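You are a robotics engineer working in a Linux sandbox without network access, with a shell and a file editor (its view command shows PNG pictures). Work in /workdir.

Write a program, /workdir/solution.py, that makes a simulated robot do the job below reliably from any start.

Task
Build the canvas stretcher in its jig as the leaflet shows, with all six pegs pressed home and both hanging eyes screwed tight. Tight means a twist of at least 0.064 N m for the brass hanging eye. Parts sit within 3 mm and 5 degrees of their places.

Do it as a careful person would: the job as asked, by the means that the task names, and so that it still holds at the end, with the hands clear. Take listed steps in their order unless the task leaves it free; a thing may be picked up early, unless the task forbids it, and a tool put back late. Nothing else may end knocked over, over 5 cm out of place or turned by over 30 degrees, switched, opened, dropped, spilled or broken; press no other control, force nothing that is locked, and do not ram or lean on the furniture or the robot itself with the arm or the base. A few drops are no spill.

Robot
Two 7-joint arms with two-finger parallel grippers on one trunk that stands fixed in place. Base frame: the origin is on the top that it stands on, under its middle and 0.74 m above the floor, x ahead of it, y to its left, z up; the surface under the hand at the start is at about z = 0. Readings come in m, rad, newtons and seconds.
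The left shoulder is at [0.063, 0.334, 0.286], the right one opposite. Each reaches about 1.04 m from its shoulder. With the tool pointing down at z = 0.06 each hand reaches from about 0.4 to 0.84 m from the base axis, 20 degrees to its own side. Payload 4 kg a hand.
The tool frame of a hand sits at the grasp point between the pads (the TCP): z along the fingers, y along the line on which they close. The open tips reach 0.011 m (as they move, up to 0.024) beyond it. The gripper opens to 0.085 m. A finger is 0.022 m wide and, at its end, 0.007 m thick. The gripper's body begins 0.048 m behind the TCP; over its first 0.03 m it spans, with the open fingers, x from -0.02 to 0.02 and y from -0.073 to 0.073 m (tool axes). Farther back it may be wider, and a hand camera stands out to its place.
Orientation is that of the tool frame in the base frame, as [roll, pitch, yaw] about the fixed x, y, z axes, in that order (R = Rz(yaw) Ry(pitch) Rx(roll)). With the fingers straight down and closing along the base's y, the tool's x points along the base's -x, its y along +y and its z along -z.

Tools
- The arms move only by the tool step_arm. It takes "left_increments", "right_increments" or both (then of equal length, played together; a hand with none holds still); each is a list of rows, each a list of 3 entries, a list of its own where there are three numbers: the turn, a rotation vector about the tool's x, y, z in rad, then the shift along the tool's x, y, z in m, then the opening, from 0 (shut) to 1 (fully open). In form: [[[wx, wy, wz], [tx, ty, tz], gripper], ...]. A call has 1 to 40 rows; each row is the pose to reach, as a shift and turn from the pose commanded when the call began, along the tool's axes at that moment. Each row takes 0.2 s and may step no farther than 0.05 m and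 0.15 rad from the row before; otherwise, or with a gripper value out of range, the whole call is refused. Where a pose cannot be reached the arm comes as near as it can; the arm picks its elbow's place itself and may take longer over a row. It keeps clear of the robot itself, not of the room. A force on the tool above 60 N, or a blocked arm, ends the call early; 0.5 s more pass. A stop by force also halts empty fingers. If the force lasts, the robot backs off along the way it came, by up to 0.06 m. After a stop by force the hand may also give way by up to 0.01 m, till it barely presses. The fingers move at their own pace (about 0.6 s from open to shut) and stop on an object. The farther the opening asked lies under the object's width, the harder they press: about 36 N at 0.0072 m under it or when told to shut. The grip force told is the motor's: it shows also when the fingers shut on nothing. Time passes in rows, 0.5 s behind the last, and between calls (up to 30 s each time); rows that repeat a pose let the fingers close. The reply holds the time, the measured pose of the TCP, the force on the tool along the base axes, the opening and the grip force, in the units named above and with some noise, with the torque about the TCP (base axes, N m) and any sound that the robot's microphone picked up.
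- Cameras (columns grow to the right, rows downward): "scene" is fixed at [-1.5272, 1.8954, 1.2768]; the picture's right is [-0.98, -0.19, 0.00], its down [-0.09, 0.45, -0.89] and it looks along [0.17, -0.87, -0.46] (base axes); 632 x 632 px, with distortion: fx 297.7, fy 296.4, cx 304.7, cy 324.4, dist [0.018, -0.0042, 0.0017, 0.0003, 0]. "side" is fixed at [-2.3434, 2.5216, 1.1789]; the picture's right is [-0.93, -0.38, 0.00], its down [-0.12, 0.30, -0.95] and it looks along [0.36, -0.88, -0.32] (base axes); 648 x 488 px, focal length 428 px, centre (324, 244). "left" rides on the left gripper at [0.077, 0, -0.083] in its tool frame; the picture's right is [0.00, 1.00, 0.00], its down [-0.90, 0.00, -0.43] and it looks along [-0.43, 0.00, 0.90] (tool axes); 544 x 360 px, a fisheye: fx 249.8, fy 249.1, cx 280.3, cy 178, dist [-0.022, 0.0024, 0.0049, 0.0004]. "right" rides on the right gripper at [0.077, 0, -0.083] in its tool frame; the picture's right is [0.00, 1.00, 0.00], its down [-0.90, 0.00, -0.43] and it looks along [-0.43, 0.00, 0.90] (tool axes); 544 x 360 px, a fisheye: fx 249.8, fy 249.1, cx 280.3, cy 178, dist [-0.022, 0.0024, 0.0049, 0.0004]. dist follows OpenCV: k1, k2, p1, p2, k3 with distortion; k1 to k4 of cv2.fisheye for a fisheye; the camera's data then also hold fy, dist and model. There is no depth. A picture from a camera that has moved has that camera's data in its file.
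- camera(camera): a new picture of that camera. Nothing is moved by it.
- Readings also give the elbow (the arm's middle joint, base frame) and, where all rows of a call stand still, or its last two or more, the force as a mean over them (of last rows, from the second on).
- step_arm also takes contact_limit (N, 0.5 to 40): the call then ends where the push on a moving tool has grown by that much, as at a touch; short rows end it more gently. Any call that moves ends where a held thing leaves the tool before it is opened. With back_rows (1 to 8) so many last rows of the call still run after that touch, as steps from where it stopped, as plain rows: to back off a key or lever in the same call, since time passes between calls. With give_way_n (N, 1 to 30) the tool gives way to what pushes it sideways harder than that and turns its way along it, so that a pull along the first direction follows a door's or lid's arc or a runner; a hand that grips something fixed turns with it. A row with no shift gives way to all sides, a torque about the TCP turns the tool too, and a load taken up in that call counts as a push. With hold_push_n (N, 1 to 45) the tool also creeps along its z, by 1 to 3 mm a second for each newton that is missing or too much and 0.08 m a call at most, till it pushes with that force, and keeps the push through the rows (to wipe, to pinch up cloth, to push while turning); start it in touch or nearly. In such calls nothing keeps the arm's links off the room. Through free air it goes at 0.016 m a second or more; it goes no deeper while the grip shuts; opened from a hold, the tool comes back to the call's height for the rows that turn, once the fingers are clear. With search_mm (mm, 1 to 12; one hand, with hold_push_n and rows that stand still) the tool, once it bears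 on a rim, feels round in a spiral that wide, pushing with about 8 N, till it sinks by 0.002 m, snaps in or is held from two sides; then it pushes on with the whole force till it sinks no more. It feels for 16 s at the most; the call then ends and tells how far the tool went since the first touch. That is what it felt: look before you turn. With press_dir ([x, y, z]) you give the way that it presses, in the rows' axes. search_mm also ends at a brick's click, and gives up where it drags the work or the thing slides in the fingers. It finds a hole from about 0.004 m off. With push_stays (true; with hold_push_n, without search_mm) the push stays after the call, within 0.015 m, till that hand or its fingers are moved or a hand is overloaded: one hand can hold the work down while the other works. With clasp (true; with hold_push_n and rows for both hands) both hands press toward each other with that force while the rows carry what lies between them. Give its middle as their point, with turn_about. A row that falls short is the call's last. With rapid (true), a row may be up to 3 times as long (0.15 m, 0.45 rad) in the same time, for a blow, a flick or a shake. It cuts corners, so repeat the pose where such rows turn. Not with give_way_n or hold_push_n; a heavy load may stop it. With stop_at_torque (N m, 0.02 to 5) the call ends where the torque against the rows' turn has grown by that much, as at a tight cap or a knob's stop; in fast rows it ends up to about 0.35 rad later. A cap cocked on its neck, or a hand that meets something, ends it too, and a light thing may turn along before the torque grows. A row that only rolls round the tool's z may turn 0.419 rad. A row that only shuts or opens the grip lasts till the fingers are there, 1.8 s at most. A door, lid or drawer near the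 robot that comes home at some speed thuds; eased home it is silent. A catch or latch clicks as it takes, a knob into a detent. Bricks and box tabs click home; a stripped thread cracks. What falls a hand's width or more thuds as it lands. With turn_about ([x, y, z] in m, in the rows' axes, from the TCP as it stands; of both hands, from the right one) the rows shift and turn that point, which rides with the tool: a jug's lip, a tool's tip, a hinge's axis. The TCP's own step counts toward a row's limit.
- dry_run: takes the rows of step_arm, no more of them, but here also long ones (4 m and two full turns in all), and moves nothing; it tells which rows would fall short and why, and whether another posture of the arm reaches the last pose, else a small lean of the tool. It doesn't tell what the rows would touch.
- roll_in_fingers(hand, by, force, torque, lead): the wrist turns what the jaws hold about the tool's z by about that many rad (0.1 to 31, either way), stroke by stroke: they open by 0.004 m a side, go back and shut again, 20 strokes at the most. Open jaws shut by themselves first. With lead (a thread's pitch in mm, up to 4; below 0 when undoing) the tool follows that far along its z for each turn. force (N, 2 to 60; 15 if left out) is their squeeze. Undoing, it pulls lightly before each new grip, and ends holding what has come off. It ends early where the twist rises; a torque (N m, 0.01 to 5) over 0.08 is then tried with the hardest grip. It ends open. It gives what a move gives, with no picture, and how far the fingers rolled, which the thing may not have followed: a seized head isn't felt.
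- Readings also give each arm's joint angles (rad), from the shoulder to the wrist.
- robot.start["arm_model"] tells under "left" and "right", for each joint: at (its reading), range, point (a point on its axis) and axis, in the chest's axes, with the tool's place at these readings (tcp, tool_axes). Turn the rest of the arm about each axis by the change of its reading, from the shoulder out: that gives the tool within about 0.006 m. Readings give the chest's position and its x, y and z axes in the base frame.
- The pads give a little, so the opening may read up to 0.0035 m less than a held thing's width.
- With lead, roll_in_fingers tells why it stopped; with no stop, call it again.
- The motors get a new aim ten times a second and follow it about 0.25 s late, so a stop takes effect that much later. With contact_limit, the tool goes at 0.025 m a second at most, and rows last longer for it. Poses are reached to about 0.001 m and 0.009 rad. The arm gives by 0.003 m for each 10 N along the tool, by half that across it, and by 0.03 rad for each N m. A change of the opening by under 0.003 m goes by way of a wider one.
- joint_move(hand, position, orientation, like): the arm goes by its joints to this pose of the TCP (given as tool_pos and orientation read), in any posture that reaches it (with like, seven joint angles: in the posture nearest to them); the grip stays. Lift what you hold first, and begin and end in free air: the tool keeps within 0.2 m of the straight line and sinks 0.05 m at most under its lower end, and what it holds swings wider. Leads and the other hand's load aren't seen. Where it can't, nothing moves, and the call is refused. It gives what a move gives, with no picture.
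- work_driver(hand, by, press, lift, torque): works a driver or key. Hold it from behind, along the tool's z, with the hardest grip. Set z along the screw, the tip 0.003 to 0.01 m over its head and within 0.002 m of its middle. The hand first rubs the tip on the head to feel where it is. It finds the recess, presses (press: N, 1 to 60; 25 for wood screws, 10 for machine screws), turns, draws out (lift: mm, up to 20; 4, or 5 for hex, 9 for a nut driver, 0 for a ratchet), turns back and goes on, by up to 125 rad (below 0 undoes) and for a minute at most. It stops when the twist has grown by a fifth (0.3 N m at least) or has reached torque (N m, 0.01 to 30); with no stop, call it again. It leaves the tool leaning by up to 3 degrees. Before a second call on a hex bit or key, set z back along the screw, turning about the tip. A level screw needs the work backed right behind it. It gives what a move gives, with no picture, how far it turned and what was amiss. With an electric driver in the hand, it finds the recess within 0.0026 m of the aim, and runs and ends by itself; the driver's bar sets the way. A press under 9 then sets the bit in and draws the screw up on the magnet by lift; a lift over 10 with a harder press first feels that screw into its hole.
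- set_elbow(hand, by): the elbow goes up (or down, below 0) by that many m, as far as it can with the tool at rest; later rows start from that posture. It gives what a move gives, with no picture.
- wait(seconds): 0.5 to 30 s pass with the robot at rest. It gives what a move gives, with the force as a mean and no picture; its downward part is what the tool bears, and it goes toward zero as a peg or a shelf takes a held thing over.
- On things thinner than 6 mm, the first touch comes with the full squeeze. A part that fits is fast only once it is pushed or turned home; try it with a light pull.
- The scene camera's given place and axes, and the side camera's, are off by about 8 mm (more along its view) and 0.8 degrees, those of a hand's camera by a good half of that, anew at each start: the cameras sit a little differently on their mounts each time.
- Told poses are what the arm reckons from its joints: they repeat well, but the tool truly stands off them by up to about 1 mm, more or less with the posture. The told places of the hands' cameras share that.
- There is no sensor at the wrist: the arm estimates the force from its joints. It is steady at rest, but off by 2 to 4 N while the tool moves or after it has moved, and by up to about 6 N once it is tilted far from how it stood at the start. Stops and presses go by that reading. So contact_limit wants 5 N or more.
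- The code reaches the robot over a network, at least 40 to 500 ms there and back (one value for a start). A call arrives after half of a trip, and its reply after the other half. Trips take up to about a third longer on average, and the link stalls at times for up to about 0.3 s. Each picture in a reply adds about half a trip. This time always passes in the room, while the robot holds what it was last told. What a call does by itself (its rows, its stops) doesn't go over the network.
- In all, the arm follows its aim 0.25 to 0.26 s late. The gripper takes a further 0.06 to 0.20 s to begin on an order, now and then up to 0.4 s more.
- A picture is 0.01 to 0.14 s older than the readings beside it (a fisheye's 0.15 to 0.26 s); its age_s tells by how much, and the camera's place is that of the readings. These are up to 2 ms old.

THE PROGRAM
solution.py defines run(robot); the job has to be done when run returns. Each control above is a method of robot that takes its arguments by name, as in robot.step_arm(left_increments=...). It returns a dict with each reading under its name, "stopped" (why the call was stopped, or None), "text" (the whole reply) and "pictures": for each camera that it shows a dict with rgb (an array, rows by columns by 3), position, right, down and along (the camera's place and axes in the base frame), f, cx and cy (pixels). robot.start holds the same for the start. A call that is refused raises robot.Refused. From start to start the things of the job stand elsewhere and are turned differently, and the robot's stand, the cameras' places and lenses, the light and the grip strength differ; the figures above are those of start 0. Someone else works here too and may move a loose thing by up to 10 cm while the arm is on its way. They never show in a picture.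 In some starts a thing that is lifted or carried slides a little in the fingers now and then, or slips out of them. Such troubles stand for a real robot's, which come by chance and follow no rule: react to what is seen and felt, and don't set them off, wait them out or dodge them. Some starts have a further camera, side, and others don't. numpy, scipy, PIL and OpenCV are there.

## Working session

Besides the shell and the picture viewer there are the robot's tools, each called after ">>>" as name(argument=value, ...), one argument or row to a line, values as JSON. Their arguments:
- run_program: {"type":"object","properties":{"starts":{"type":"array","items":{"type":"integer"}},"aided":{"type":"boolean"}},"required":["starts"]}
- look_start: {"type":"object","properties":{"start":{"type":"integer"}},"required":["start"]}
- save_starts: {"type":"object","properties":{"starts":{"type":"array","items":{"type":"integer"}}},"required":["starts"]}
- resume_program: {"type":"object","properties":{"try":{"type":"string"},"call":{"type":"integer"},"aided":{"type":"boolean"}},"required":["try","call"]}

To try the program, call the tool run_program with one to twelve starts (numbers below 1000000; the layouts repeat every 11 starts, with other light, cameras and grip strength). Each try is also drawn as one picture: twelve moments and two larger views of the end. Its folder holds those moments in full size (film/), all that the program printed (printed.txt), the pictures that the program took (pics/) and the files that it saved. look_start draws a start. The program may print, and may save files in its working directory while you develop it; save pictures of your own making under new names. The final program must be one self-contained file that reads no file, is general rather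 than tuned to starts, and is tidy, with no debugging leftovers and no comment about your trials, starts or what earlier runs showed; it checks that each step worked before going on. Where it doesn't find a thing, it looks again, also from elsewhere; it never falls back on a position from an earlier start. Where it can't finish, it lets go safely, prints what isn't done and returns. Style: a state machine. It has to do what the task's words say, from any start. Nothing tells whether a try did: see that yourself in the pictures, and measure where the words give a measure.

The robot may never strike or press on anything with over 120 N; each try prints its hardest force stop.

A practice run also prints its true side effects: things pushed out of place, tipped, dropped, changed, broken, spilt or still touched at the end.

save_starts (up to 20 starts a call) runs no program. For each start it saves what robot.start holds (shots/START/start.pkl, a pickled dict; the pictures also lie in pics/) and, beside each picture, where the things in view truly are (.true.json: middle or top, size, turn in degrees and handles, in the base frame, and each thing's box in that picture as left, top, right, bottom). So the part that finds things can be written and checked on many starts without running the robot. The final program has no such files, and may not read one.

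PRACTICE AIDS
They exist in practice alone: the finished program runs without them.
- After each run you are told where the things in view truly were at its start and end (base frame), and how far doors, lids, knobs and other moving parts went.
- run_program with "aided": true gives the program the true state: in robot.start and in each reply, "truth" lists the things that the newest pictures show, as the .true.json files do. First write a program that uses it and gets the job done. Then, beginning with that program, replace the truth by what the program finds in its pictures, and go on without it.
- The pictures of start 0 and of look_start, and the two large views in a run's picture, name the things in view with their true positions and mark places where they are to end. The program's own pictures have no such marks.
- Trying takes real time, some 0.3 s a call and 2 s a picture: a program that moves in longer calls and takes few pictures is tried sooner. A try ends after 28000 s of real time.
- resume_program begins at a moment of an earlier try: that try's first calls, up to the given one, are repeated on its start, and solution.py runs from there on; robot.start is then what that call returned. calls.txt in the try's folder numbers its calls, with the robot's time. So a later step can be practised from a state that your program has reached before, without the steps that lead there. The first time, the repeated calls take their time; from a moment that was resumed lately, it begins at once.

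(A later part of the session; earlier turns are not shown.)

```bash
cd /workdir; cat dev/s9_job.py
```

```text
# ------------------------------------------------------------------------------------- the job

PATIENCE = 30           # setbacks after which the job is given up
PEG_TOP = FRAME_TOP - SHANK[PEG] + PEG.size[2]
WEDGE_FORCE = 15        # N, for a tip that has found its hole but rubs on the rim
PITCH, THREAD_TURNS = 0.00165, 3
TWIST = 0.12            # N m, well above what counts as tight
ROUND_THE_RING = 0.034  # an opening in which an eye's ring can turn freely

# A peg is pushed, if need be harder, and then round about, which slides a frame off a fence that it rides on.
PUSHES = [dict(hold_push_n=25), dict(hold_push_n=40), dict(hold_push_n=25, search_mm=4)]

# Where a tip is tried round the seen hole, in mm: along the camera's view, in which a single
# picture tells least, and across it. There is a new look before each row.
PROBES = [[(0, 0), (1.5, 0), (-1.5, 0), (0, 1.3), (0, -1.3)],
          [(0, 0), (3, 0), (-3, 0), (1.5, 1.3), (1.5, -1.3), (-1.5, 1.3), (-1.5, -1.3)],
          [(0, 0), (4.5, 0), (-4.5, 0), (3, 1.3), (3, -1.3), (-3, 1.3), (-3, -1.3)]]


class Job:
    """The state machine. Each state is a method that returns the next state, or raises Trouble.

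    survey -> choose -> (examine) -> plan -> pick -> lay_bar -> check_bar -> choose
                                                  -> insert -> press or screw -> choose
                                                  -> set_down -> choose
    Trouble leads to recover, and from there to set_down, survey or choose.
    """

    def __init__(self, robot):
        self.scene = Scene()
        self.hands = Hands(robot, self.scene)
        self.first_views = [self.hands.view_of(arm, robot.start) for arm in (self.hands.arm, self.hands.other)]
        self.thing = self.grasp = self.seat = None
        self.setbacks = 0
        self.outdated = True        # whether the bench has to be surveyed before the next step
        self.tried_spots, self.tried_grasps = [], []
        self.turned = dict.fromkeys(HOLES, 0.0)
        self.chance = np.random.default_rng(0)

    def run(self):
        state = self.survey
        while state:
            try:
                state = state()
            except Trouble as trouble:
                print(f"{state.__name__}: {trouble}")
                self.note(trouble)
                state = self.recover if self.setbacks < PATIENCE else self.give_up

    def note(self, trouble):
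        self.setbacks += 1
        self.outdated |= isinstance(trouble, Surprise)
        if self.thing:
            self.tried_spots.append(self.thing.centre)
        if self.grasp:
            self.tried_grasps.append(self.grasp.pose)

    def survey(self):
        """Looks over the whole bench with both hands; after a setback, from other places."""
        hands, views, self.first_views = self.hands, self.first_views, []
        self.thing = self.grasp = None
        stray = np.array([0.04, 0.04, 25, 8]) * (self.setbacks > 0)
        for arm in (hands.arm, hands.other):
            hands.use(arm)
            hands.survey(views, lambda: stray * self.chance.uniform(-1, 1, 4))
        self.scene.read(views)
        self.outdated = False
        return self.choose

    def choose(self):
        """Takes the leaflet's next step, and the thing to do it with."""
        scene, self.thing, self.grasp = self.scene, None, None
        if self.outdated:
            return self.survey
        to_do = [seat for seat in SEATS if seat not in scene.done]
        if not to_do:
            return self.finish
        kind = to_do[0].kind
        for self.seat in to_do:
            if self.seat.kind is kind and self.seat in scene.filled:
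                return self.press if kind is PEG else self.screw
        things = [thing for thing in scene.loose if thing.kind is kind]
        if not things and self.setbacks:
            things = [thing for thing in scene.hints if thing.kind is kind and not self.tries_at(thing)]
        if not things:
            raise Surprise(f"no {kind.name} is to be seen")
        self.thing = min(things, key=lambda thing: self.tries_at(thing) - thing.quality)
        return self.examine if kind in SHANK else self.plan

    def tries_at(self, thing):
        return sum(np.linalg.norm(spot - thing.centre) < 0.015 for spot in self.tried_spots)

    def examine(self):
        """Looks closely from two sides at how a small part lies."""
        scene, hands, part = self.scene, self.hands, self.thing
        hands.use(hands.nearest(part.centre)[0])
        views = []
        for _ in range(2):
            views.append(hands.look(*close_views(part, scene.boxes(part), views)))
        expected = part in scene.loose
        scene.forget(part)
        scene.follow(views)
        seen = find_part(views, part.kind, part.centre, scene.boxes(), 0.02)
        if seen is None or seen.quality < SURE:
            raise (Surprise if expected else Trouble)(f"the {part.kind.name} is not where it was seen")
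        self.thing = seen
        scene.loose.append(seen)
        return self.plan

    def plan(self):
        """Finds a grasp; a small part that cannot go in as it can be gripped is laid aside first."""
        hands, thing = self.hands, self.thing
        for arm in hands.nearest(thing.centre):
            hands.use(arm)
            for direct in (True, False) if thing.kind in SHANK else (True,):
                self.grasp = plan_grasp(self.scene, arm, hands.other, thing, direct, self.tried_grasps)
                if self.grasp:
                    self.seat = self.grasp.seat
                    return self.pick
        raise Trouble(f"no hand gets at the {thing.kind.name}")

    def pick(self):
        """Looks once more from above, grips and lifts."""
        scene, hands, arm, grasp, kind = self.scene, self.hands, self.hands.arm, self.grasp, self.thing.kind
        arm.set_gap(grasp.gap)
        arm.travel(hands.planner(), grasp.posture, raised(grasp.pose, HOVER))
        seen = scene.seen_again(hands.snap(), grasp.thing, self.thing)
        grasp.thing, grasp.pose = seen, seen.pose @ inverse(grasp.held.pose)
        arm.go(raised(grasp.pose, 0.03))
        if arm.touch_down(just_above := raised(grasp.pose, 0.005)) < 0.002:
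            arm.settle(just_above, 0.0008)
            arm.touch_down(grasp.pose, 0.003 if kind is EYE else 0.001)
        if arm.pose[2, 3] > grasp.pose[2, 3] + 0.003:
            raise Surprise(f"something is in the way at the {kind.name}")
        arm.set_gap(0)
        if not hands.grips(grasp.width):
            arm.set_gap(grasp.gap)
            raise (Trouble if kind in SHANK else Surprise)(f"the fingers missed the {kind.name}")
        off = (inverse(arm.pose) @ grasp.pose)[:3, 3]
        hands.held = grasp.held.carried(frame(off * [1, 0, 1]))
        scene.forget(self.thing)
        if arm.rise(HOVER) or not hands.grips(grasp.width):
            raise Surprise(f"the {kind.name} did not come up")
        if self.seat is None:
            return self.set_down
        return self.right_eye if lies_flat(grasp.thing) else self.insert if kind in SHANK else self.lay_bar

    def right_eye(self):
        """Turns an eye that was gripped lying so that it points along the fingers."""
        hands, planner = self.hands, self.hands.planner()
        way = righting_way(self.scene, planner, hands.held)
        if way is None:
            raise NoWay("the hand cannot get to the brace to right the eye")
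        best, start, posture = way
        hands.arm.travel(planner, posture, start)
        self.scene.follow([hands.regard()], hands.load.boxes)
        if hands.arm.go(*righting_paths(self.scene.jig.pose, hands.held)[best], step=0.008, contact_limit=20):
            raise Trouble("the eye was lost or caught at the brace")
        hands.held = in_line(hands.held)
        return self.insert

    def lay_bar(self):
        """Lowers the bar into its seat, and lets go once it has sunk all the way."""
        scene, hands, arm = self.scene, self.hands, self.hands.arm
        hands.carry(self.grasp.width, self.seat)
        for _ in range(3):
            view = hands.regard()
            scene.follow([view], hands.load.boxes)
            goal = min(seat_goals(scene, hands.held, self.seat)[0], key=lambda goal: swing_between(goal, arm.pose))
            arm.settle(raised(goal, 0.014), swing=0.004, tries=3)
            if arm.touch_down(goal, 0.003) > 0.002:
                arm.go(arm.aim, rest=2, hold_push_n=10, search_mm=3)
            if arm.pose[2, 3] < goal[2, 3] + 0.0025 and hands.grips(self.grasp.width):
                hands.let_go(self.grasp.width + RELEASE)
                scene.filled[self.seat] = self.seat
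                return self.check_bar
            arm.rise(goal[2, 3] + ABOVE_SEAT - arm.aim[2, 3])
        raise Trouble(f"the {self.seat.kind.name} does not sink into its seat")

    def check_bar(self):
        """Looks from the side, where a bar that rides up on something shows."""
        place = self.scene.place(self.seat)
        sides = heading(place.pose[:3, 1]) + np.array([0, np.pi])
        view = self.hands.look(*views_about(place.centre, 0.26, sides, 30 * DEG))
        self.scene.follow([view])
        if not self.scene.bar_in([view], self.seat):
            raise Surprise(f"the {place.kind.name} does not lie in its seat")
        self.scene.done.add(self.seat)
        return self.choose

    def insert(self):
        """Stands the peg or eye in its hole, trying round the seen place until the tip sinks in."""
        scene, hands, arm, kind = self.scene, self.hands, self.hands.arm, self.seat.kind
        hands.carry(kind.width, self.seat)
        for probes in PROBES:
            goal, ahead = self.aim_at_hole()
            for forth, aside in probes:
                spot = moved(goal, 0.001 * (forth * ahead + aside * np.cross(Z, ahead)))
                arm.settle(raised(spot, 0.003))
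                depth = -arm.touch_down(spot, SET_IN[kind] + 0.001)
                if 0.001 < depth < 0.006:
                    depth = -arm.touch_down(spot, SET_IN[kind] + 0.001, WEDGE_FORCE)
                if not hands.grips(kind.width):
                    raise Trouble(f"the {kind.name} has slipped in the fingers")
                if depth > 0.004:
                    scene.fill(self.seat, hands.let_go(kind.width + RELEASE))
                    self.turned[self.seat] = 0.0
                    return self.choose
                arm.rise(0.003 + max(depth, 0))
                goal = raised(goal, max(-depth, 0))
            arm.rise(ABOVE_HOLE - 0.003)
        raise Trouble(f"the {kind.name} does not go into its hole")

    def aim_at_hole(self):
        """The tool pose that puts the tip on the hole, and the level direction of the view. A picture
        shows on which lines of sight tip and hole lie; a touch beside the hole tells where on them."""
        scene, hands, arm = self.scene, self.hands, self.hands.arm
        view = hands.regard()
        scene.follow([view], hands.load.boxes)
        mouth, sight = scene.hole_in(view, self.seat, hands.load.boxes), unit(hands.load.pose[:3, 3] - view.eye)
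        goal = level(*mouth, heading(hands.load.pose[:3, 0])) @ inverse(hands.held.pose)
        beside = moved(goal, np.copysign(0.012, -self.seat.pose[0, 3]) * scene.jig.pose[:3, 0])
        arm.go(raised(beside, 0.008))
        early = arm.touch_down(beside, 0.008)
        arm.rise(0.004)
        if early < -0.006:
            raise Surprise(f"the {self.seat.kind.name} does not meet the frame")
        farther = -early * sight[2] / (sight[2] ** 2 + 0.1)
        return moved(goal, early * Z - farther * sight * [1, 1, 0]), unit(sight * [1, 1, 0])

    def hover_over_hole(self, gap, height, yaws):
        """Brings an upright hand above the hole, from where it can come down to this height."""
        hands, (x, y, _) = self.hands, self.scene.place(self.seat).centre
        goals = np.array([level(x, y, height, yaw) @ DOWN for yaw in yaws])
        for arm in (hands.arm, hands.other):
            hands.use(arm)
            arm.set_gap(gap)
            with contextlib.suppress(NoWay):
                return hands.reach(raised(goals, 0.04), ends=goals)
        raise Trouble(f"no hand gets at the {self.seat.kind.name} in its hole")

    def standing_part(self, views):
        part = self.scene.part_in(views, self.seat)
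        if part is None:
            self.scene.empty(self.seat)
            raise Surprise(f"the {self.seat.kind.name} does not stand in its hole")
        return part

    def press(self):
        """Pushes the peg home with the shut finger tips."""
        scene, hands = self.scene, self.hands
        self.hover_over_hole(0, PEG_TOP + tip_reach(0), FULL_TURN)
        arm, view = hands.arm, hands.snap()
        self.standing_part([view])
        x, y, _ = scene.hole_in(view, self.seat)
        goal = frame((x, y, PEG_TOP + tip_reach(0)), arm.aim[:3, :3])
        arm.go(raised(goal, 0.016))
        arm.touch_down(goal, 0.002)
        for push in PUSHES:
            arm.go(arm.aim, rest=8, **push)
            proud = arm.pose[2, 3] - goal[2, 3]
            if proud < (0.0015 if "snap" in arm.readings["text"] else 0):
                break
        arm.rise(HOVER)
        if not -0.004 < proud < 0.0015:
            raise Trouble(f"the peg's head stands {1000 * proud:.0f} mm off its home")
        scene.filled[self.seat] = self.seat
        scene.done.add(self.seat)
        return self.choose

    def screw(self):
        """Turns the eye in by half turns, then in short strokes until the twist has risen."""
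        goal = self.straddle_eye()
        arm, seat, stroke = self.hands.arm, self.seat, 0.0
        while self.turned[seat] < 2 * np.pi * (THREAD_TURNS + 3):
            free = 2 * np.pi * THREAD_TURNS - 1.0 - self.turned[seat]
            by = min(free, np.pi) if free > 0.5 else 0.5
            if stroke + by > np.pi + 0.7:
                arm.set_gap(ROUND_THE_RING)
                arm.roll(-np.pi)
                stroke -= np.pi
                arm.settle(self.ring_grip(goal) @ turn(stroke * Z), 0.0008, tries=1)
            before, grip = arm.pose, dict(torque=0.08) if free > 0.5 else dict(torque=TWIST, force=30)
            reply = arm.call("roll_in_fingers", hand=arm.name, by=by, lead=1000 * PITCH, **grip)
            arm.aim, arm.opening = arm.pose, arm.gap
            gained = by + rotvec_of((inverse(before @ turn(by * Z)) @ arm.pose)[:3, :3])[2]
            stroke, self.turned[seat] = stroke + gained, self.turned[seat] + max(gained, 0.2)
            if "twist at the wrist rose" in reply["text"] and grip["torque"] == TWIST:
                arm.set_gap(ROUND_THE_RING)
                arm.rise(HOVER)
                self.scene.filled[seat] = Thing(EYE, seat.pose)
                self.scene.done.add(seat)
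                return self.choose
        self.turned[seat] = 0.0
        arm.set_gap(ROUND_THE_RING)
        raise Trouble("the eye turns without getting tight")

    def ring_grip(self, pose):
        """The pose at the height at which the pads cover the ring, as far in as the eye is now."""
        depth = min(SET_IN[EYE] + PITCH * self.turned[self.seat] / (2 * np.pi), SHANK[EYE])
        return raised(pose, FRAME_TOP - depth + EYE.hold - 0.006 + tip_reach(0) - pose[2, 3])

    def straddle_eye(self):
        """Sets the open jaws round the ring, on the eye's axis, with the wrist wound back."""
        scene, hands = self.scene, self.hands
        yaw = heading(scene.filled[self.seat].carried(scene.jig.pose).pose[:3, 0])
        self.hover_over_hole(ROUND_THE_RING, self.ring_grip(DOWN)[2, 3], (yaw, yaw + np.pi))
        arm, views = hands.arm, [hands.snap()]
        wound_back = hands.arm.wrist_roll < 0
        arm.roll(np.pi if wound_back else -np.pi)
        views.append(hands.snap())
        if wound_back:
            arm.roll(-np.pi)
        eye = self.standing_part(views)
        mouth = np.mean([scene.hole_in(view, self.seat) for view in views], 0)
        goal = min((self.ring_grip(level(*mouth, heading(eye.pose[:3, 0]) + half) @ DOWN) for half in (0, np.pi)),
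                   key=lambda goal: swing_between(goal, arm.pose))
        arm.go(raised(goal, 0.03))
        if arm.touch_down(goal) > 0.003:
            raise Trouble("something is in the way at the eye")
        arm.settle(goal)
        return goal

    def set_down(self):
        """Lays a small part on a free spot, where it can be gripped better; puts a bar back."""
        hands, arm, grasp = self.hands, self.hands.arm, self.grasp
        try:
            if hands.held.kind in SHANK:
                goal = hands.carry(grasp.width, None)
            else:
                goal = grasp.thing.pose @ inverse(hands.held.pose)
                hands.reach(raised(goal, HOVER)[None], ends=goal[None])
        except NoWay:
            goal, self.outdated = hands.straight_down(), True
        arm.touch_down(goal, 0.002)
        if arm.gap < 0.002:
            raise Surprise(f"the {hands.held.kind.name} has slipped out of the fingers")
        self.scene.loose.append(hands.let_go(min(grasp.gap, grasp.width + RELEASE)))
        self.setbacks += 0.5
        return self.choose

    def recover(self):
        """Gets the hand clear, and empty."""
        hands = self.hands
        hands.get_clear()
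        if hands.held and hands.arm.gap > 0.002:
            return self.set_down
        if hands.held:
            hands.held, self.outdated = None, True
        return self.choose

    def finish(self):
        self.hands.park()
        print("The stretcher is built: bars seated, six pegs pressed home, both eyes tight.")

    def give_up(self):
        """Sets down what the hand holds, gets clear and tells what is left to do."""
        hands = self.hands
        with contextlib.suppress(Trouble):
            if hands.held:
                hands.arm.touch_down(hands.straight_down())
                hands.let_go(hands.arm.gap + RELEASE)
            hands.get_clear()
            hands.park()
        left = [seat.kind.name for seat in SEATS if seat not in self.scene.done]
        print("Not done:", ", ".join(f"{left.count(name)} x {name}" for name in dict.fromkeys(left)) or "parking the arm")


def run(robot):
    Job(robot).run()
```

```bash
cd /workdir; cat dev/s1_geometry.py dev/s2_arm.py
```

```text
"""Builds the canvas stretcher in its jig: long bars, short bars, brace, six pegs, two hanging eyes.

The job is a state machine (class Job, at the end). It rests on three layers: a model of the arms
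that plans clear paths, hand cameras that calibrate themselves, and finders that fit the shapes of
the parts to the pictures. Lengths are in metres, angles in radians, poses are 4 x 4 matrices.
"""
import contextlib
import itertools
from dataclasses import dataclass, field

import cv2
import numpy as np
from scipy.ndimage import gaussian_filter1d, maximum_filter
from scipy.optimize import least_squares
from scipy.spatial.transform import Rotation

# ------------------------------------------------------------------------------------- geometry

X, Y, Z = np.eye(3)
DEG = np.pi / 180


def unit(v):
    v = np.asarray(v, float)
    return v / (np.linalg.norm(v, axis=-1, keepdims=True) + 1e-12)


def frame(origin=(0, 0, 0), axes=np.eye(3)):
    pose = np.eye(4)
    pose[:3, :3], pose[:3, 3] = axes, origin
    return pose


def turn(rotvec):
    return frame(axes=Rotation.from_rotvec(rotvec).as_matrix())


def level(x, y, z, yaw=0.0):
    return frame((x, y, z)) @ turn(yaw * Z)


def along(origin, z_axis, y_hint):
    """The frame at origin with this z axis, and its y axis as near to the hint as it can be."""
    z = unit(z_axis)
    x = unit(np.cross(y_hint, z))
    return frame(origin, np.array([x, np.cross(z, x), z]).T)


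def inverse(pose):
    return frame(-pose[:3, :3].T @ pose[:3, 3], pose[:3, :3].T)


def apply(pose, points):
    return np.asarray(points, float) @ pose[:3, :3].T + pose[:3, 3]


def moved(pose, offset):
    """The pose shifted along the base axes."""
    return frame(offset) @ pose


def raised(poses, height):
    return moved(poses, height * Z)


def rotvec_of(axes):
    return Rotation.from_matrix(axes).as_rotvec()


def between(a, b, t):
    """The pose at the share t of the straight way from a to b."""
    step = inverse(a) @ b
    return a @ frame(t * step[:3, 3]) @ turn(t * rotvec_of(step[:3, :3]))


def distance(a, b):
    return float(np.linalg.norm(a[:3, 3] - b[:3, 3]))


def swing_between(a, b):
    return float(np.linalg.norm(rotvec_of(a[:3, :3].T @ b[:3, :3])))


def angle(u, v):
    return float(np.arccos(np.clip(unit(u) @ unit(v), -1, 1)))


def heading(direction):
    return float(np.arctan2(direction[1], direction[0]))


def compass(yaw):
    return np.array([np.cos(yaw), np.sin(yaw), 0.0])


def grid(*values):
    return np.array(list(itertools.product(*values)), float)


@dataclass(eq=False)
class Box:
    pose: np.ndarray
    half: tuple

    def distance(self, points):
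        """Signed distance of the points from the box."""
        out = np.abs((points - self.pose[:3, 3]) @ self.pose[:3, :3]) - self.half
        return np.linalg.norm(np.maximum(out, 0), axis=-1) + np.minimum(out.max(-1), 0)

    def hides(self, eye, points, margin=-0.001):
        """Which of the sight lines from the eye to the points pass through the box, grown by the margin."""
        start, half = (eye - self.pose[:3, 3]) @ self.pose[:3, :3], np.array(self.half) + margin
        way = (points - eye) @ self.pose[:3, :3] + 1e-12
        low, high = (-half - start) / way, (half - start) / way
        enter, leave = np.minimum(low, high).max(-1), np.maximum(low, high).min(-1)
        return (enter < leave) & (enter < 1) & (leave > 0)

    def corners(self):
        return apply(self.pose, grid(*[(-h, h) for h in self.half]))


def slab(pose, xs, ys, zs):
    """The box that spans these ranges in the axes of the pose."""
    spans = np.array([xs, ys, zs], float)
    return Box(pose @ frame(spans.mean(1)), np.abs(spans[:, 1] - spans[:, 0]) / 2)


class Trouble(Exception):
    """A step did not work; the state machine gets the hand clear and decides what comes next."""


class NoWay(Trouble):
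    """The working arm has no posture or no path for a move; it stands in free air."""


class Surprise(Trouble):
    """The bench is not as it was known, so it has to be surveyed again."""


# ------------------------------------------------------------------------------------- the arms

FULL_GAP = 0.085
FINGER_HALF_WIDTH = 0.011
JOINT_MARGIN = np.array([0.05, 0.05, 0.05, 0.03, 0.05, 0.04, 0.06])
LEAST_ELBOW_BEND = 0.3
COLUMN_RADIUS = 0.048
TOUCH_FORCE = 6
POLE = [slab(np.eye(4), (-0.2, 0.025), (-0.025, 0.025), (0, 0.9)),
        slab(np.eye(4), (-0.09, 0.078), (-0.055, 0.055), (0, 0.115))]


def tip_reach(gap):
    """How far the finger tips stand beyond the TCP: they swing forward as they close."""
    link = 0.057
    return 0.024 - link + np.sqrt(link ** 2 - (gap / 2 - 0.005) ** 2)


def finger_points(gap):
    """Points on the outside of both finger ends, in the tool frame."""
    rows = [(x, side * (gap / 2 + back * thickness), tip_reach(gap) - depth)
            for depth, thickness in ((0, 0.007), (0.004, 0.007), (0.009, 0.008), (0.015, 0.012),
                                     (0.024, 0.013), (0.034, 0.014))
            for x in np.linspace(-FINGER_HALF_WIDTH, FINGER_HALF_WIDTH, 4)
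            for back in (0, 1) for side in (-1, 1)]
    return np.array(rows)


def hand_balls(gap, tips=True):
    """The hand from its finger tips to the wrist, as rows of x, y, z, radius in the tool frame."""
    tip = tip_reach(gap)
    one_side = [(0, gap / 2 + 0.008, tip - 0.044, 0.014), (0, gap / 2 + 0.018, tip - 0.056, 0.017),
                (0, 0.044 + 0.17 * gap, -0.062, 0.019), (0, 0.05 + 0.08 * gap, -0.078, 0.019),
                (0, 0.014, -0.076, 0.03), (0.06, 0.024, -0.155, 0.026)]
    if tips:
        one_side += [(x, gap / 2 + 0.004, tip - depth, 0.006)
                     for x in (-0.006, 0.006) for depth in (0.005, 0.022)]
    balls = [(x, side * y, z, r) for x, y, z, r in one_side for side in (-1, 1)]
    balls += [(0, 0, z, 0.04) for z in np.arange(-0.12, -0.29, -0.032)]
    balls += [(-0.038, 0, -0.102, 0.027), (0.082, 0, -0.101, 0.022), (0.052, 0, -0.118, 0.012)]
    return np.array(balls)


def place_balls(poses, balls):
    return balls[:, :3] @ poses[:, :3, :3].transpose(0, 2, 1) + poses[:, None, :3, 3]


def box_clearance(centres, radii, boxes):
    """For each set of balls, the least gap to any of the boxes."""
    least = np.full(len(centres), 1.0)
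    for box in boxes:
        least = np.minimum(least, (box.distance(centres) - radii).min(1))
    return least


def ball_clearance(centres, radii, others, other_radii):
    """For each set of balls, the least gap to its (or the one) set of other balls."""
    squares = ((centres ** 2).sum(-1)[..., None] + (others ** 2).sum(-1)[..., None, :]
               - 2 * centres @ np.swapaxes(others, -1, -2))
    return (np.sqrt(np.maximum(squares, 0)) - radii[:, None] - other_radii).min((1, 2))


class Chain:
    """Kinematics of one arm; every method takes a batch of postures."""

    LINK_RADII = np.array([0.058] * 8 + [0.048] * 6)

    def __init__(self, model, chest):
        self.rest = np.array(model["at"])
        self.low, self.high = np.array(model["range"]).T + [JOINT_MARGIN, -JOINT_MARGIN]
        self.low[3] = LEAST_ELBOW_BEND
        self.points = np.array(model["point"]) + chest
        self.axes = unit(model["axis"])
        self.tool = frame(model["tcp"] + chest, Rotation.from_matrix(np.array(model["tool_axes"]).T).as_matrix())
        self.foot = self.points[0] * [1, 1, 0]
        self.column = grid([self.foot[0]], [self.foot[1]], np.linspace(0, self.points[1, 2], 13), [COLUMN_RADIUS])

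    def forward(self, postures):
        """Tool poses, and a point on and the direction of each joint's axis."""
        change = np.atleast_2d(postures) - self.rest
        poses = np.tile(np.eye(4), (len(change), 1, 1))
        points, axes = np.zeros((2, len(change), 7, 3))
        for j, (point, axis) in enumerate(zip(self.points, self.axes)):
            points[:, j] = poses[:, :3, :3] @ point + poses[:, :3, 3]
            axes[:, j] = poses[:, :3, :3] @ axis
            twist = np.zeros((4, 4))
            twist[:3, :3] = np.cross(np.eye(3), axis)
            twist[:3, 3] = np.cross(point, axis)
            a = change[:, j, None, None]
            poses = poses @ (np.eye(4) + np.sin(a) * twist + (1 - np.cos(a)) * (twist @ twist))
        return poses @ self.tool, points, axes

    def solve(self, goals, seeds, rounds=25):
        """Postures near the seeds that reach the goals, and which of them do."""
        postures = np.clip(seeds, self.low, self.high)
        for _ in range(rounds):
            poses, points, axes = self.forward(postures)
            error = np.c_[goals[:, :3, 3] - poses[:, :3, 3],
                          0.3 * rotvec_of(goals[:, :3, :3] @ poses[:, :3, :3].transpose(0, 2, 1))]
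            reached = np.linalg.norm(error, axis=1) < 0.001
            if reached.all():
                break
            slopes = np.concatenate([np.cross(axes, poses[:, None, :3, 3] - points), 0.3 * axes], 2)
            for _ in range(2):
                square = slopes.transpose(0, 2, 1) @ slopes + 1e-4 * np.eye(6)
                step = (slopes @ np.linalg.solve(square, error[..., None]))[..., 0]
                slopes[((postures >= self.high) & (step > 0)) | ((postures <= self.low) & (step < 0))] = 0
            step /= np.maximum(1, np.abs(step).max(1, keepdims=True) / 0.4)
            postures = np.clip(postures + step, self.low, self.high)
        return postures, reached

    def links(self, points):
        """Centres of the balls that stand for the upper arm and the forearm."""
        shoulder, elbow, wrist = points[:, 1, None], points[:, 3, None], points[:, 5, None]
        return np.concatenate([shoulder + np.linspace(0, 1, 8)[:, None] * (elbow - shoulder),
                               elbow + np.linspace(1 / 6, 1, 6)[:, None] * (wrist - elbow)], 1)

    def body(self, posture):
        """The column, the links and the open hand as rows of x, y, z, radius."""
        poses, points, _ = self.forward(posture)
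        hand = hand_balls(FULL_GAP)
        return np.r_[self.column, np.c_[self.links(points)[0], self.LINK_RADII], np.c_[place_balls(poses, hand)[0], hand[:, 3]]]

    def seeds(self, goals, count):
        """For each goal, rough elbow-up postures that face it, with elbow and wrist varied."""
        wrists = goals[:, :3, 3] - 0.3 * goals[:, :3, 2] - self.points[1]
        facing = np.arctan2(wrists[:, 1], wrists[:, 0]) * np.sign(self.axes[0, 2])
        spread = np.random.default_rng(0).uniform(-1, 1, (count, 7))
        seeds = np.tile([0, 0.6, 0, 1.6, 0, 0.9, 0] + spread * [0.3, 0.3, 1.3, 0.4, 1.2, 0.7, 2.8], (len(goals), 1, 1))
        seeds[..., 0] += facing[:, None]
        return seeds


class Planner:
    """Finds postures and joint paths for one arm that keep clear of the robot and of the room."""

    TRAVEL_MARGIN = 0.012
    SELF_MARGIN = 0.008

    def __init__(self, arm, other, boxes, gap, load=None):
        """load: balls (in the tool frame) of what the hand carries."""
        self.arm, self.chain, self.boxes = arm, arm.chain, boxes
        self.tall = [box for box in boxes if box.corners()[:, 2].max() > 0.08]
        self.carrying = load is not None
        self.balls = hand_balls(gap) if load is None else np.r_[hand_balls(gap), load]
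        robot = np.r_[arm.chain.column, other.chain.body(other.posture)]
        self.robot, self.robot_radii = robot[:, :3], robot[:, 3]

    def body_clearance(self, poses, points):
        """The least gap from the arm to the robot itself, and from its links to the room."""
        hand, links, radii = place_balls(poses, self.balls), self.chain.links(points), self.balls[:, 3]
        own = len(self.chain.column)
        gaps = [ball_clearance(hand, radii, self.robot, self.robot_radii),
                ball_clearance(hand, radii, links[:, :6], Chain.LINK_RADII[:6]),
                ball_clearance(links, Chain.LINK_RADII, self.robot[own:], self.robot_radii[own:]) - 0.015,
                box_clearance(np.concatenate([hand, links], 1), np.r_[radii, Chain.LINK_RADII], POLE),
                box_clearance(links, Chain.LINK_RADII, self.tall) - 0.01,
                (links[..., 2] - Chain.LINK_RADII).min(1) - 0.07]
        return np.min(gaps, 0)

    def clearance(self, postures):
        poses, points, _ = self.chain.forward(postures)
        hand, radii = place_balls(poses, self.balls), self.balls[:, 3]
        return np.min([self.body_clearance(poses, points), box_clearance(hand, radii, self.boxes),
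                       (hand[..., 2] - radii).min(1)], 0)

    def hand_clearance(self, poses, gaps):
        """The least gap from the hand alone to the room and the columns, true to the finger tips."""
        body = hand_balls(max(gaps), tips=False)
        centres, columns = place_balls(poses, body), slice(2 * len(self.chain.column))
        least = ball_clearance(centres, body[:, 3], self.robot[columns], self.robot_radii[columns]) - self.SELF_MARGIN
        tips = place_balls(poses, np.vstack([finger_points(gap) for gap in gaps]))
        for points, radii in ((tips, 0), (centres, body[:, 3] + 0.003)):
            least = np.minimum(least, (points[..., 2] - radii).min(1))
            for box in self.boxes + POLE:
                if box.distance(points[:, ::7]).min() < np.max(radii) + 0.04:
                    alive = least > 0
                    least[alive] = np.minimum(least[alive], box_clearance(points[alive], radii, [box]))
        return least

    def postures(self, starts, ends=None, near=None, count=10):
        """For each start pose, the best posture from which the tool can go straight on to the end
        pose, and its cost (infinite where there is none)."""
        if not len(starts):
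            return np.zeros((0, 7)), np.zeros(0)
        near = self.arm.posture if near is None else near
        seeds = self.chain.seeds(starts, count)
        seeds[:, 0] = near
        postures, good = self.chain.solve(np.repeat(starts, count, 0), seeds.reshape(-1, 7))
        index = np.flatnonzero(good)
        cost = np.full(len(postures), np.inf)
        if len(index):
            first = last = postures[index]
            room = self.clearance(first)
            fine = room > self.SELF_MARGIN
            if ends is not None:
                last, reached = self.chain.solve(ends[index // count], first, 12)
                poses, points, _ = self.chain.forward(last)
                room = np.minimum(room, self.body_clearance(poses, points))
                steady = np.abs(last - first).max(1) < 0.8 + swing_between(starts[0], ends[0])
                fine &= reached & steady & (room > self.SELF_MARGIN)
            slack = np.min([np.minimum(q - self.chain.low, self.chain.high - q) for q in (first, last)], 0)
            costs = (0.3 * np.abs(first - near).max(1) + 0.05 * np.abs(first - near).sum(1)
                     + np.exp(-slack / 0.08).sum(1) + np.exp(-room / 0.012)
                     + 0.5 * np.maximum(np.abs(first[:, [2, 4]]) - 1.6, 0).sum(1)
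                     + 2 * np.maximum(0.25 - last[:, 5], 0)
                     + sum(4 * np.exp(-np.abs(first - posture).max(1) / 0.3) for posture in self.arm.shunned))
            cost[index] = np.where(fine, costs, np.inf)
        best = cost.reshape(-1, count).argmin(1) + count * np.arange(len(starts))
        return postures[best], cost[best]

    def route(self, goal):
        """Postures to pass through on the way to the goal posture."""
        start = self.arm.posture
        ends = np.array([start, goal])
        end_room = np.minimum(self.clearance(ends), self.TRAVEL_MARGIN) - 0.002
        end_heights = self.chain.forward(ends)[0][:, 2, 3]

        def clear(a, b, ceiling=1.0):
            way = np.linspace(a, b, int(np.abs(b - a).max() / 0.025) + 2)
            away = np.abs(way[:, None] - ends).max(2)
            needed = np.minimum(self.TRAVEL_MARGIN, (end_room + 0.03 * away).min(1))
            tool = self.chain.forward(way)[0][:, :3, 3]
            sag = min(tool[0, 2], tool[-1, 2]) - tool[:, 2].min()
            bow = np.linalg.norm(tool - np.linspace(tool[0], tool[-1], len(tool)), axis=1).max()
            return (sag < 0.04 and bow < 0.15 and tool[:, 2].max() < ceiling
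                    and (self.clearance(way) > needed).all())

        for rise in (0.03, 0.07, 0.15) if self.carrying else (1.0,):
            ceiling = end_heights.max() + rise
            if clear(start, goal, ceiling):
                return [goal]
            for path in self.bowed_paths(start, goal, min(rise, 0.12) - 0.015):
                if all(clear(a, b, ceiling) for a, b in zip(path, path[1:])):
                    return self.shortened(path, lambda a, b: clear(a, b, ceiling))
        return self.shortened(self.random_path(start, goal, clear), clear)

    def bowed_paths(self, start, goal, rise):
        """Paths on which the tool keeps its attitude and bows up and aside from the straight line."""
        a, b = self.chain.forward([start, goal])[0]
        shares = np.linspace(0, 1, int(max(np.abs(goal - start).max() / 0.35, distance(a, b) / 0.08)) + 3)[1:-1]
        seeds = start + np.outer(shares, goal - start)
        swung = self.chain.forward(seeds)[0]
        aside = np.cross(Z, unit((b - a)[:3, 3] * [1, 1, 0]))
        for offset, up in itertools.product((0, 0.06, -0.06, 0.13, -0.13, 0.2, -0.2), (rise / 2, rise)):
            goals = [along((1 - t) * a[:3, 3] + t * b[:3, 3] + np.sin(np.pi * t) * offset * aside + up * Z,
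                           (1 - t) * a[:3, 2] + t * b[:3, 2], pose[:3, 1]) for t, pose in zip(shares, swung)]
            postures, reached = self.chain.solve(np.array(goals), seeds, 15)
            path = [start, *postures[reached], goal]
            if np.abs(np.diff(path, axis=0)).max() < 1.2:
                yield path

    def random_path(self, start, goal, clear):
        """Two trees of postures grow from both ends until they meet."""
        rng = np.random.default_rng(1)
        trees = [[[start]], [[goal]]]
        for attempt in range(400):
            middle = start + rng.random() * (goal - start)
            target = np.clip(middle + rng.normal(0, 0.3 + attempt / 400, 7), self.chain.low, self.chain.high)
            tips = []
            for tree in trees[::1 if attempt % 2 else -1]:
                branch = min(tree, key=lambda path: np.linalg.norm(path[-1] - target))
                while (step := np.abs(target - branch[-1]).max()) > 1e-9:
                    following = branch[-1] + (target - branch[-1]) * min(1, 0.5 / step)
                    if not clear(branch[-1], following):
                        break
                    branch = branch + [following]
                    tree.append(branch)
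                target = branch[-1]
                tips.append(branch)
            if np.allclose(tips[0][-1], tips[1][-1]):
                from_start, from_goal = tips[::1 if attempt % 2 else -1]
                return from_start + from_goal[-2::-1]
        raise NoWay(f"no clear path for the {self.arm.name} arm")

    @staticmethod
    def shortened(path, clear):
        """The path without its start and without the postures that it can do without."""
        kept, i = [], 0
        while i < len(path) - 1:
            i = next(j for j in range(len(path) - 1, i, -1) if j == i + 1 or clear(path[i], path[j]))
            kept.append(path[i])
        return kept


class Arm:
    """One arm with its gripper and camera: sends the calls and keeps track of what was commanded."""

    def __init__(self, robot, name, readings):
        self.robot, self.name, self.readings = robot, name, readings
        self.chain = Chain(robot.start["arm_model"][name], np.array(robot.start["chest position"]))
        self.aim = self.pose
        self.opening = self.gap
        self.camera_fix, self.cast = np.zeros(6), None
        self.shunned = []       # postures to which there was no way

    @property
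    def pose(self):
        axes = Rotation.from_euler("xyz", self.readings[self.name + "_orientation"]).as_matrix()
        return frame(self.readings[self.name + "_tool_pos"], axes)

    @property
    def posture(self):
        return np.array(self.readings[self.name + "_joint angles"])

    @property
    def gap(self):
        return self.readings[self.name + "_finger_gap"]

    @property
    def wrist_roll(self):
        """How far the last joint is turned about the tool's z."""
        return self.posture[6] * np.sign(self.chain.axes[6] @ self.chain.tool[:3, 2])

    def call(self, control, **arguments):
        try:
            reply = getattr(self.robot, control)(**arguments)
        except self.robot.Refused as refusal:
            raise NoWay(f"{control} was refused: {refusal}") from None
        self.readings.update(reply)
        return reply

    def go(self, *goals, step=0.02, rest=0, **options):
        """Straight through the goals, then still for so many rows. Returns what stopped it, if anything."""
        rows, last, opening = [], self.aim, float(np.clip(self.opening / FULL_GAP, 0, 1))
        for goal in goals:
            count = int(max(distance(last, goal) / step, swing_between(last, goal) / 0.14)) + 1
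            for share in np.arange(1, count + 1) / count:
                row = inverse(self.aim) @ between(last, goal, share)
                rows.append([rotvec_of(row[:3, :3]).tolist(), row[:3, 3].tolist(), opening])
            last = goal
        reply = self.call("step_arm", **{self.name + "_increments": rows + rows[-1:] * rest}, **options)
        followed = not (reply["stopped"] or "hold_push_n" in options or "out of reach" in reply["text"])
        self.aim = goals[-1] if followed else self.pose
        return reply["stopped"]

    def touch_down(self, goal, beyond=0.0, force=TOUCH_FORCE):
        """Gently down to the goal or beyond, or till it touches. Returns how far above the goal it ends."""
        self.go(raised(goal, -beyond), step=max(0.002, distance(self.aim, goal) / 25), contact_limit=force)
        return self.pose[2, 3] - goal[2, 3]

    def rise(self, height):
        return self.go(raised(self.aim, height))

    def roll(self, by):
        self.go(self.aim @ turn(by / 2 * Z), self.aim @ turn(by * Z))

    def settle(self, goal, within=0.0005, swing=0.015, tries=2):
        """Goes to the goal and takes up what the joints leave over."""
        self.go(goal, rest=1)
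        for _ in range(tries):
            if distance(self.pose, goal) < within and swing_between(self.pose, goal) < swing:
                break
            self.go(between(self.aim, self.aim @ inverse(self.pose) @ goal, 0.7), rest=1)

    def set_gap(self, gap):
        if gap != self.opening:
            self.opening = gap
            self.go(self.aim)

    def swing(self, posture, pose=None):
        """By the joints to the posture, or to the pose in the posture nearest to it."""
        pose = self.chain.forward(posture)[0][0] if pose is None else pose
        reply = self.call("joint_move", hand=self.name, position=pose[:3, 3].tolist(), like=posture.tolist(),
                          orientation=Rotation.from_matrix(pose[:3, :3]).as_euler("xyz").tolist())
        self.aim = self.pose if reply["stopped"] else pose
        if reply["stopped"]:
            raise Trouble(reply["stopped"])

    def travel(self, planner, posture, pose=None):
        try:
            *waypoints, last = planner.route(posture)
            for waypoint in waypoints:
                self.swing(waypoint)
            self.swing(last, pose)
        except NoWay:
            self.shunned.append(posture)
            raise
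```

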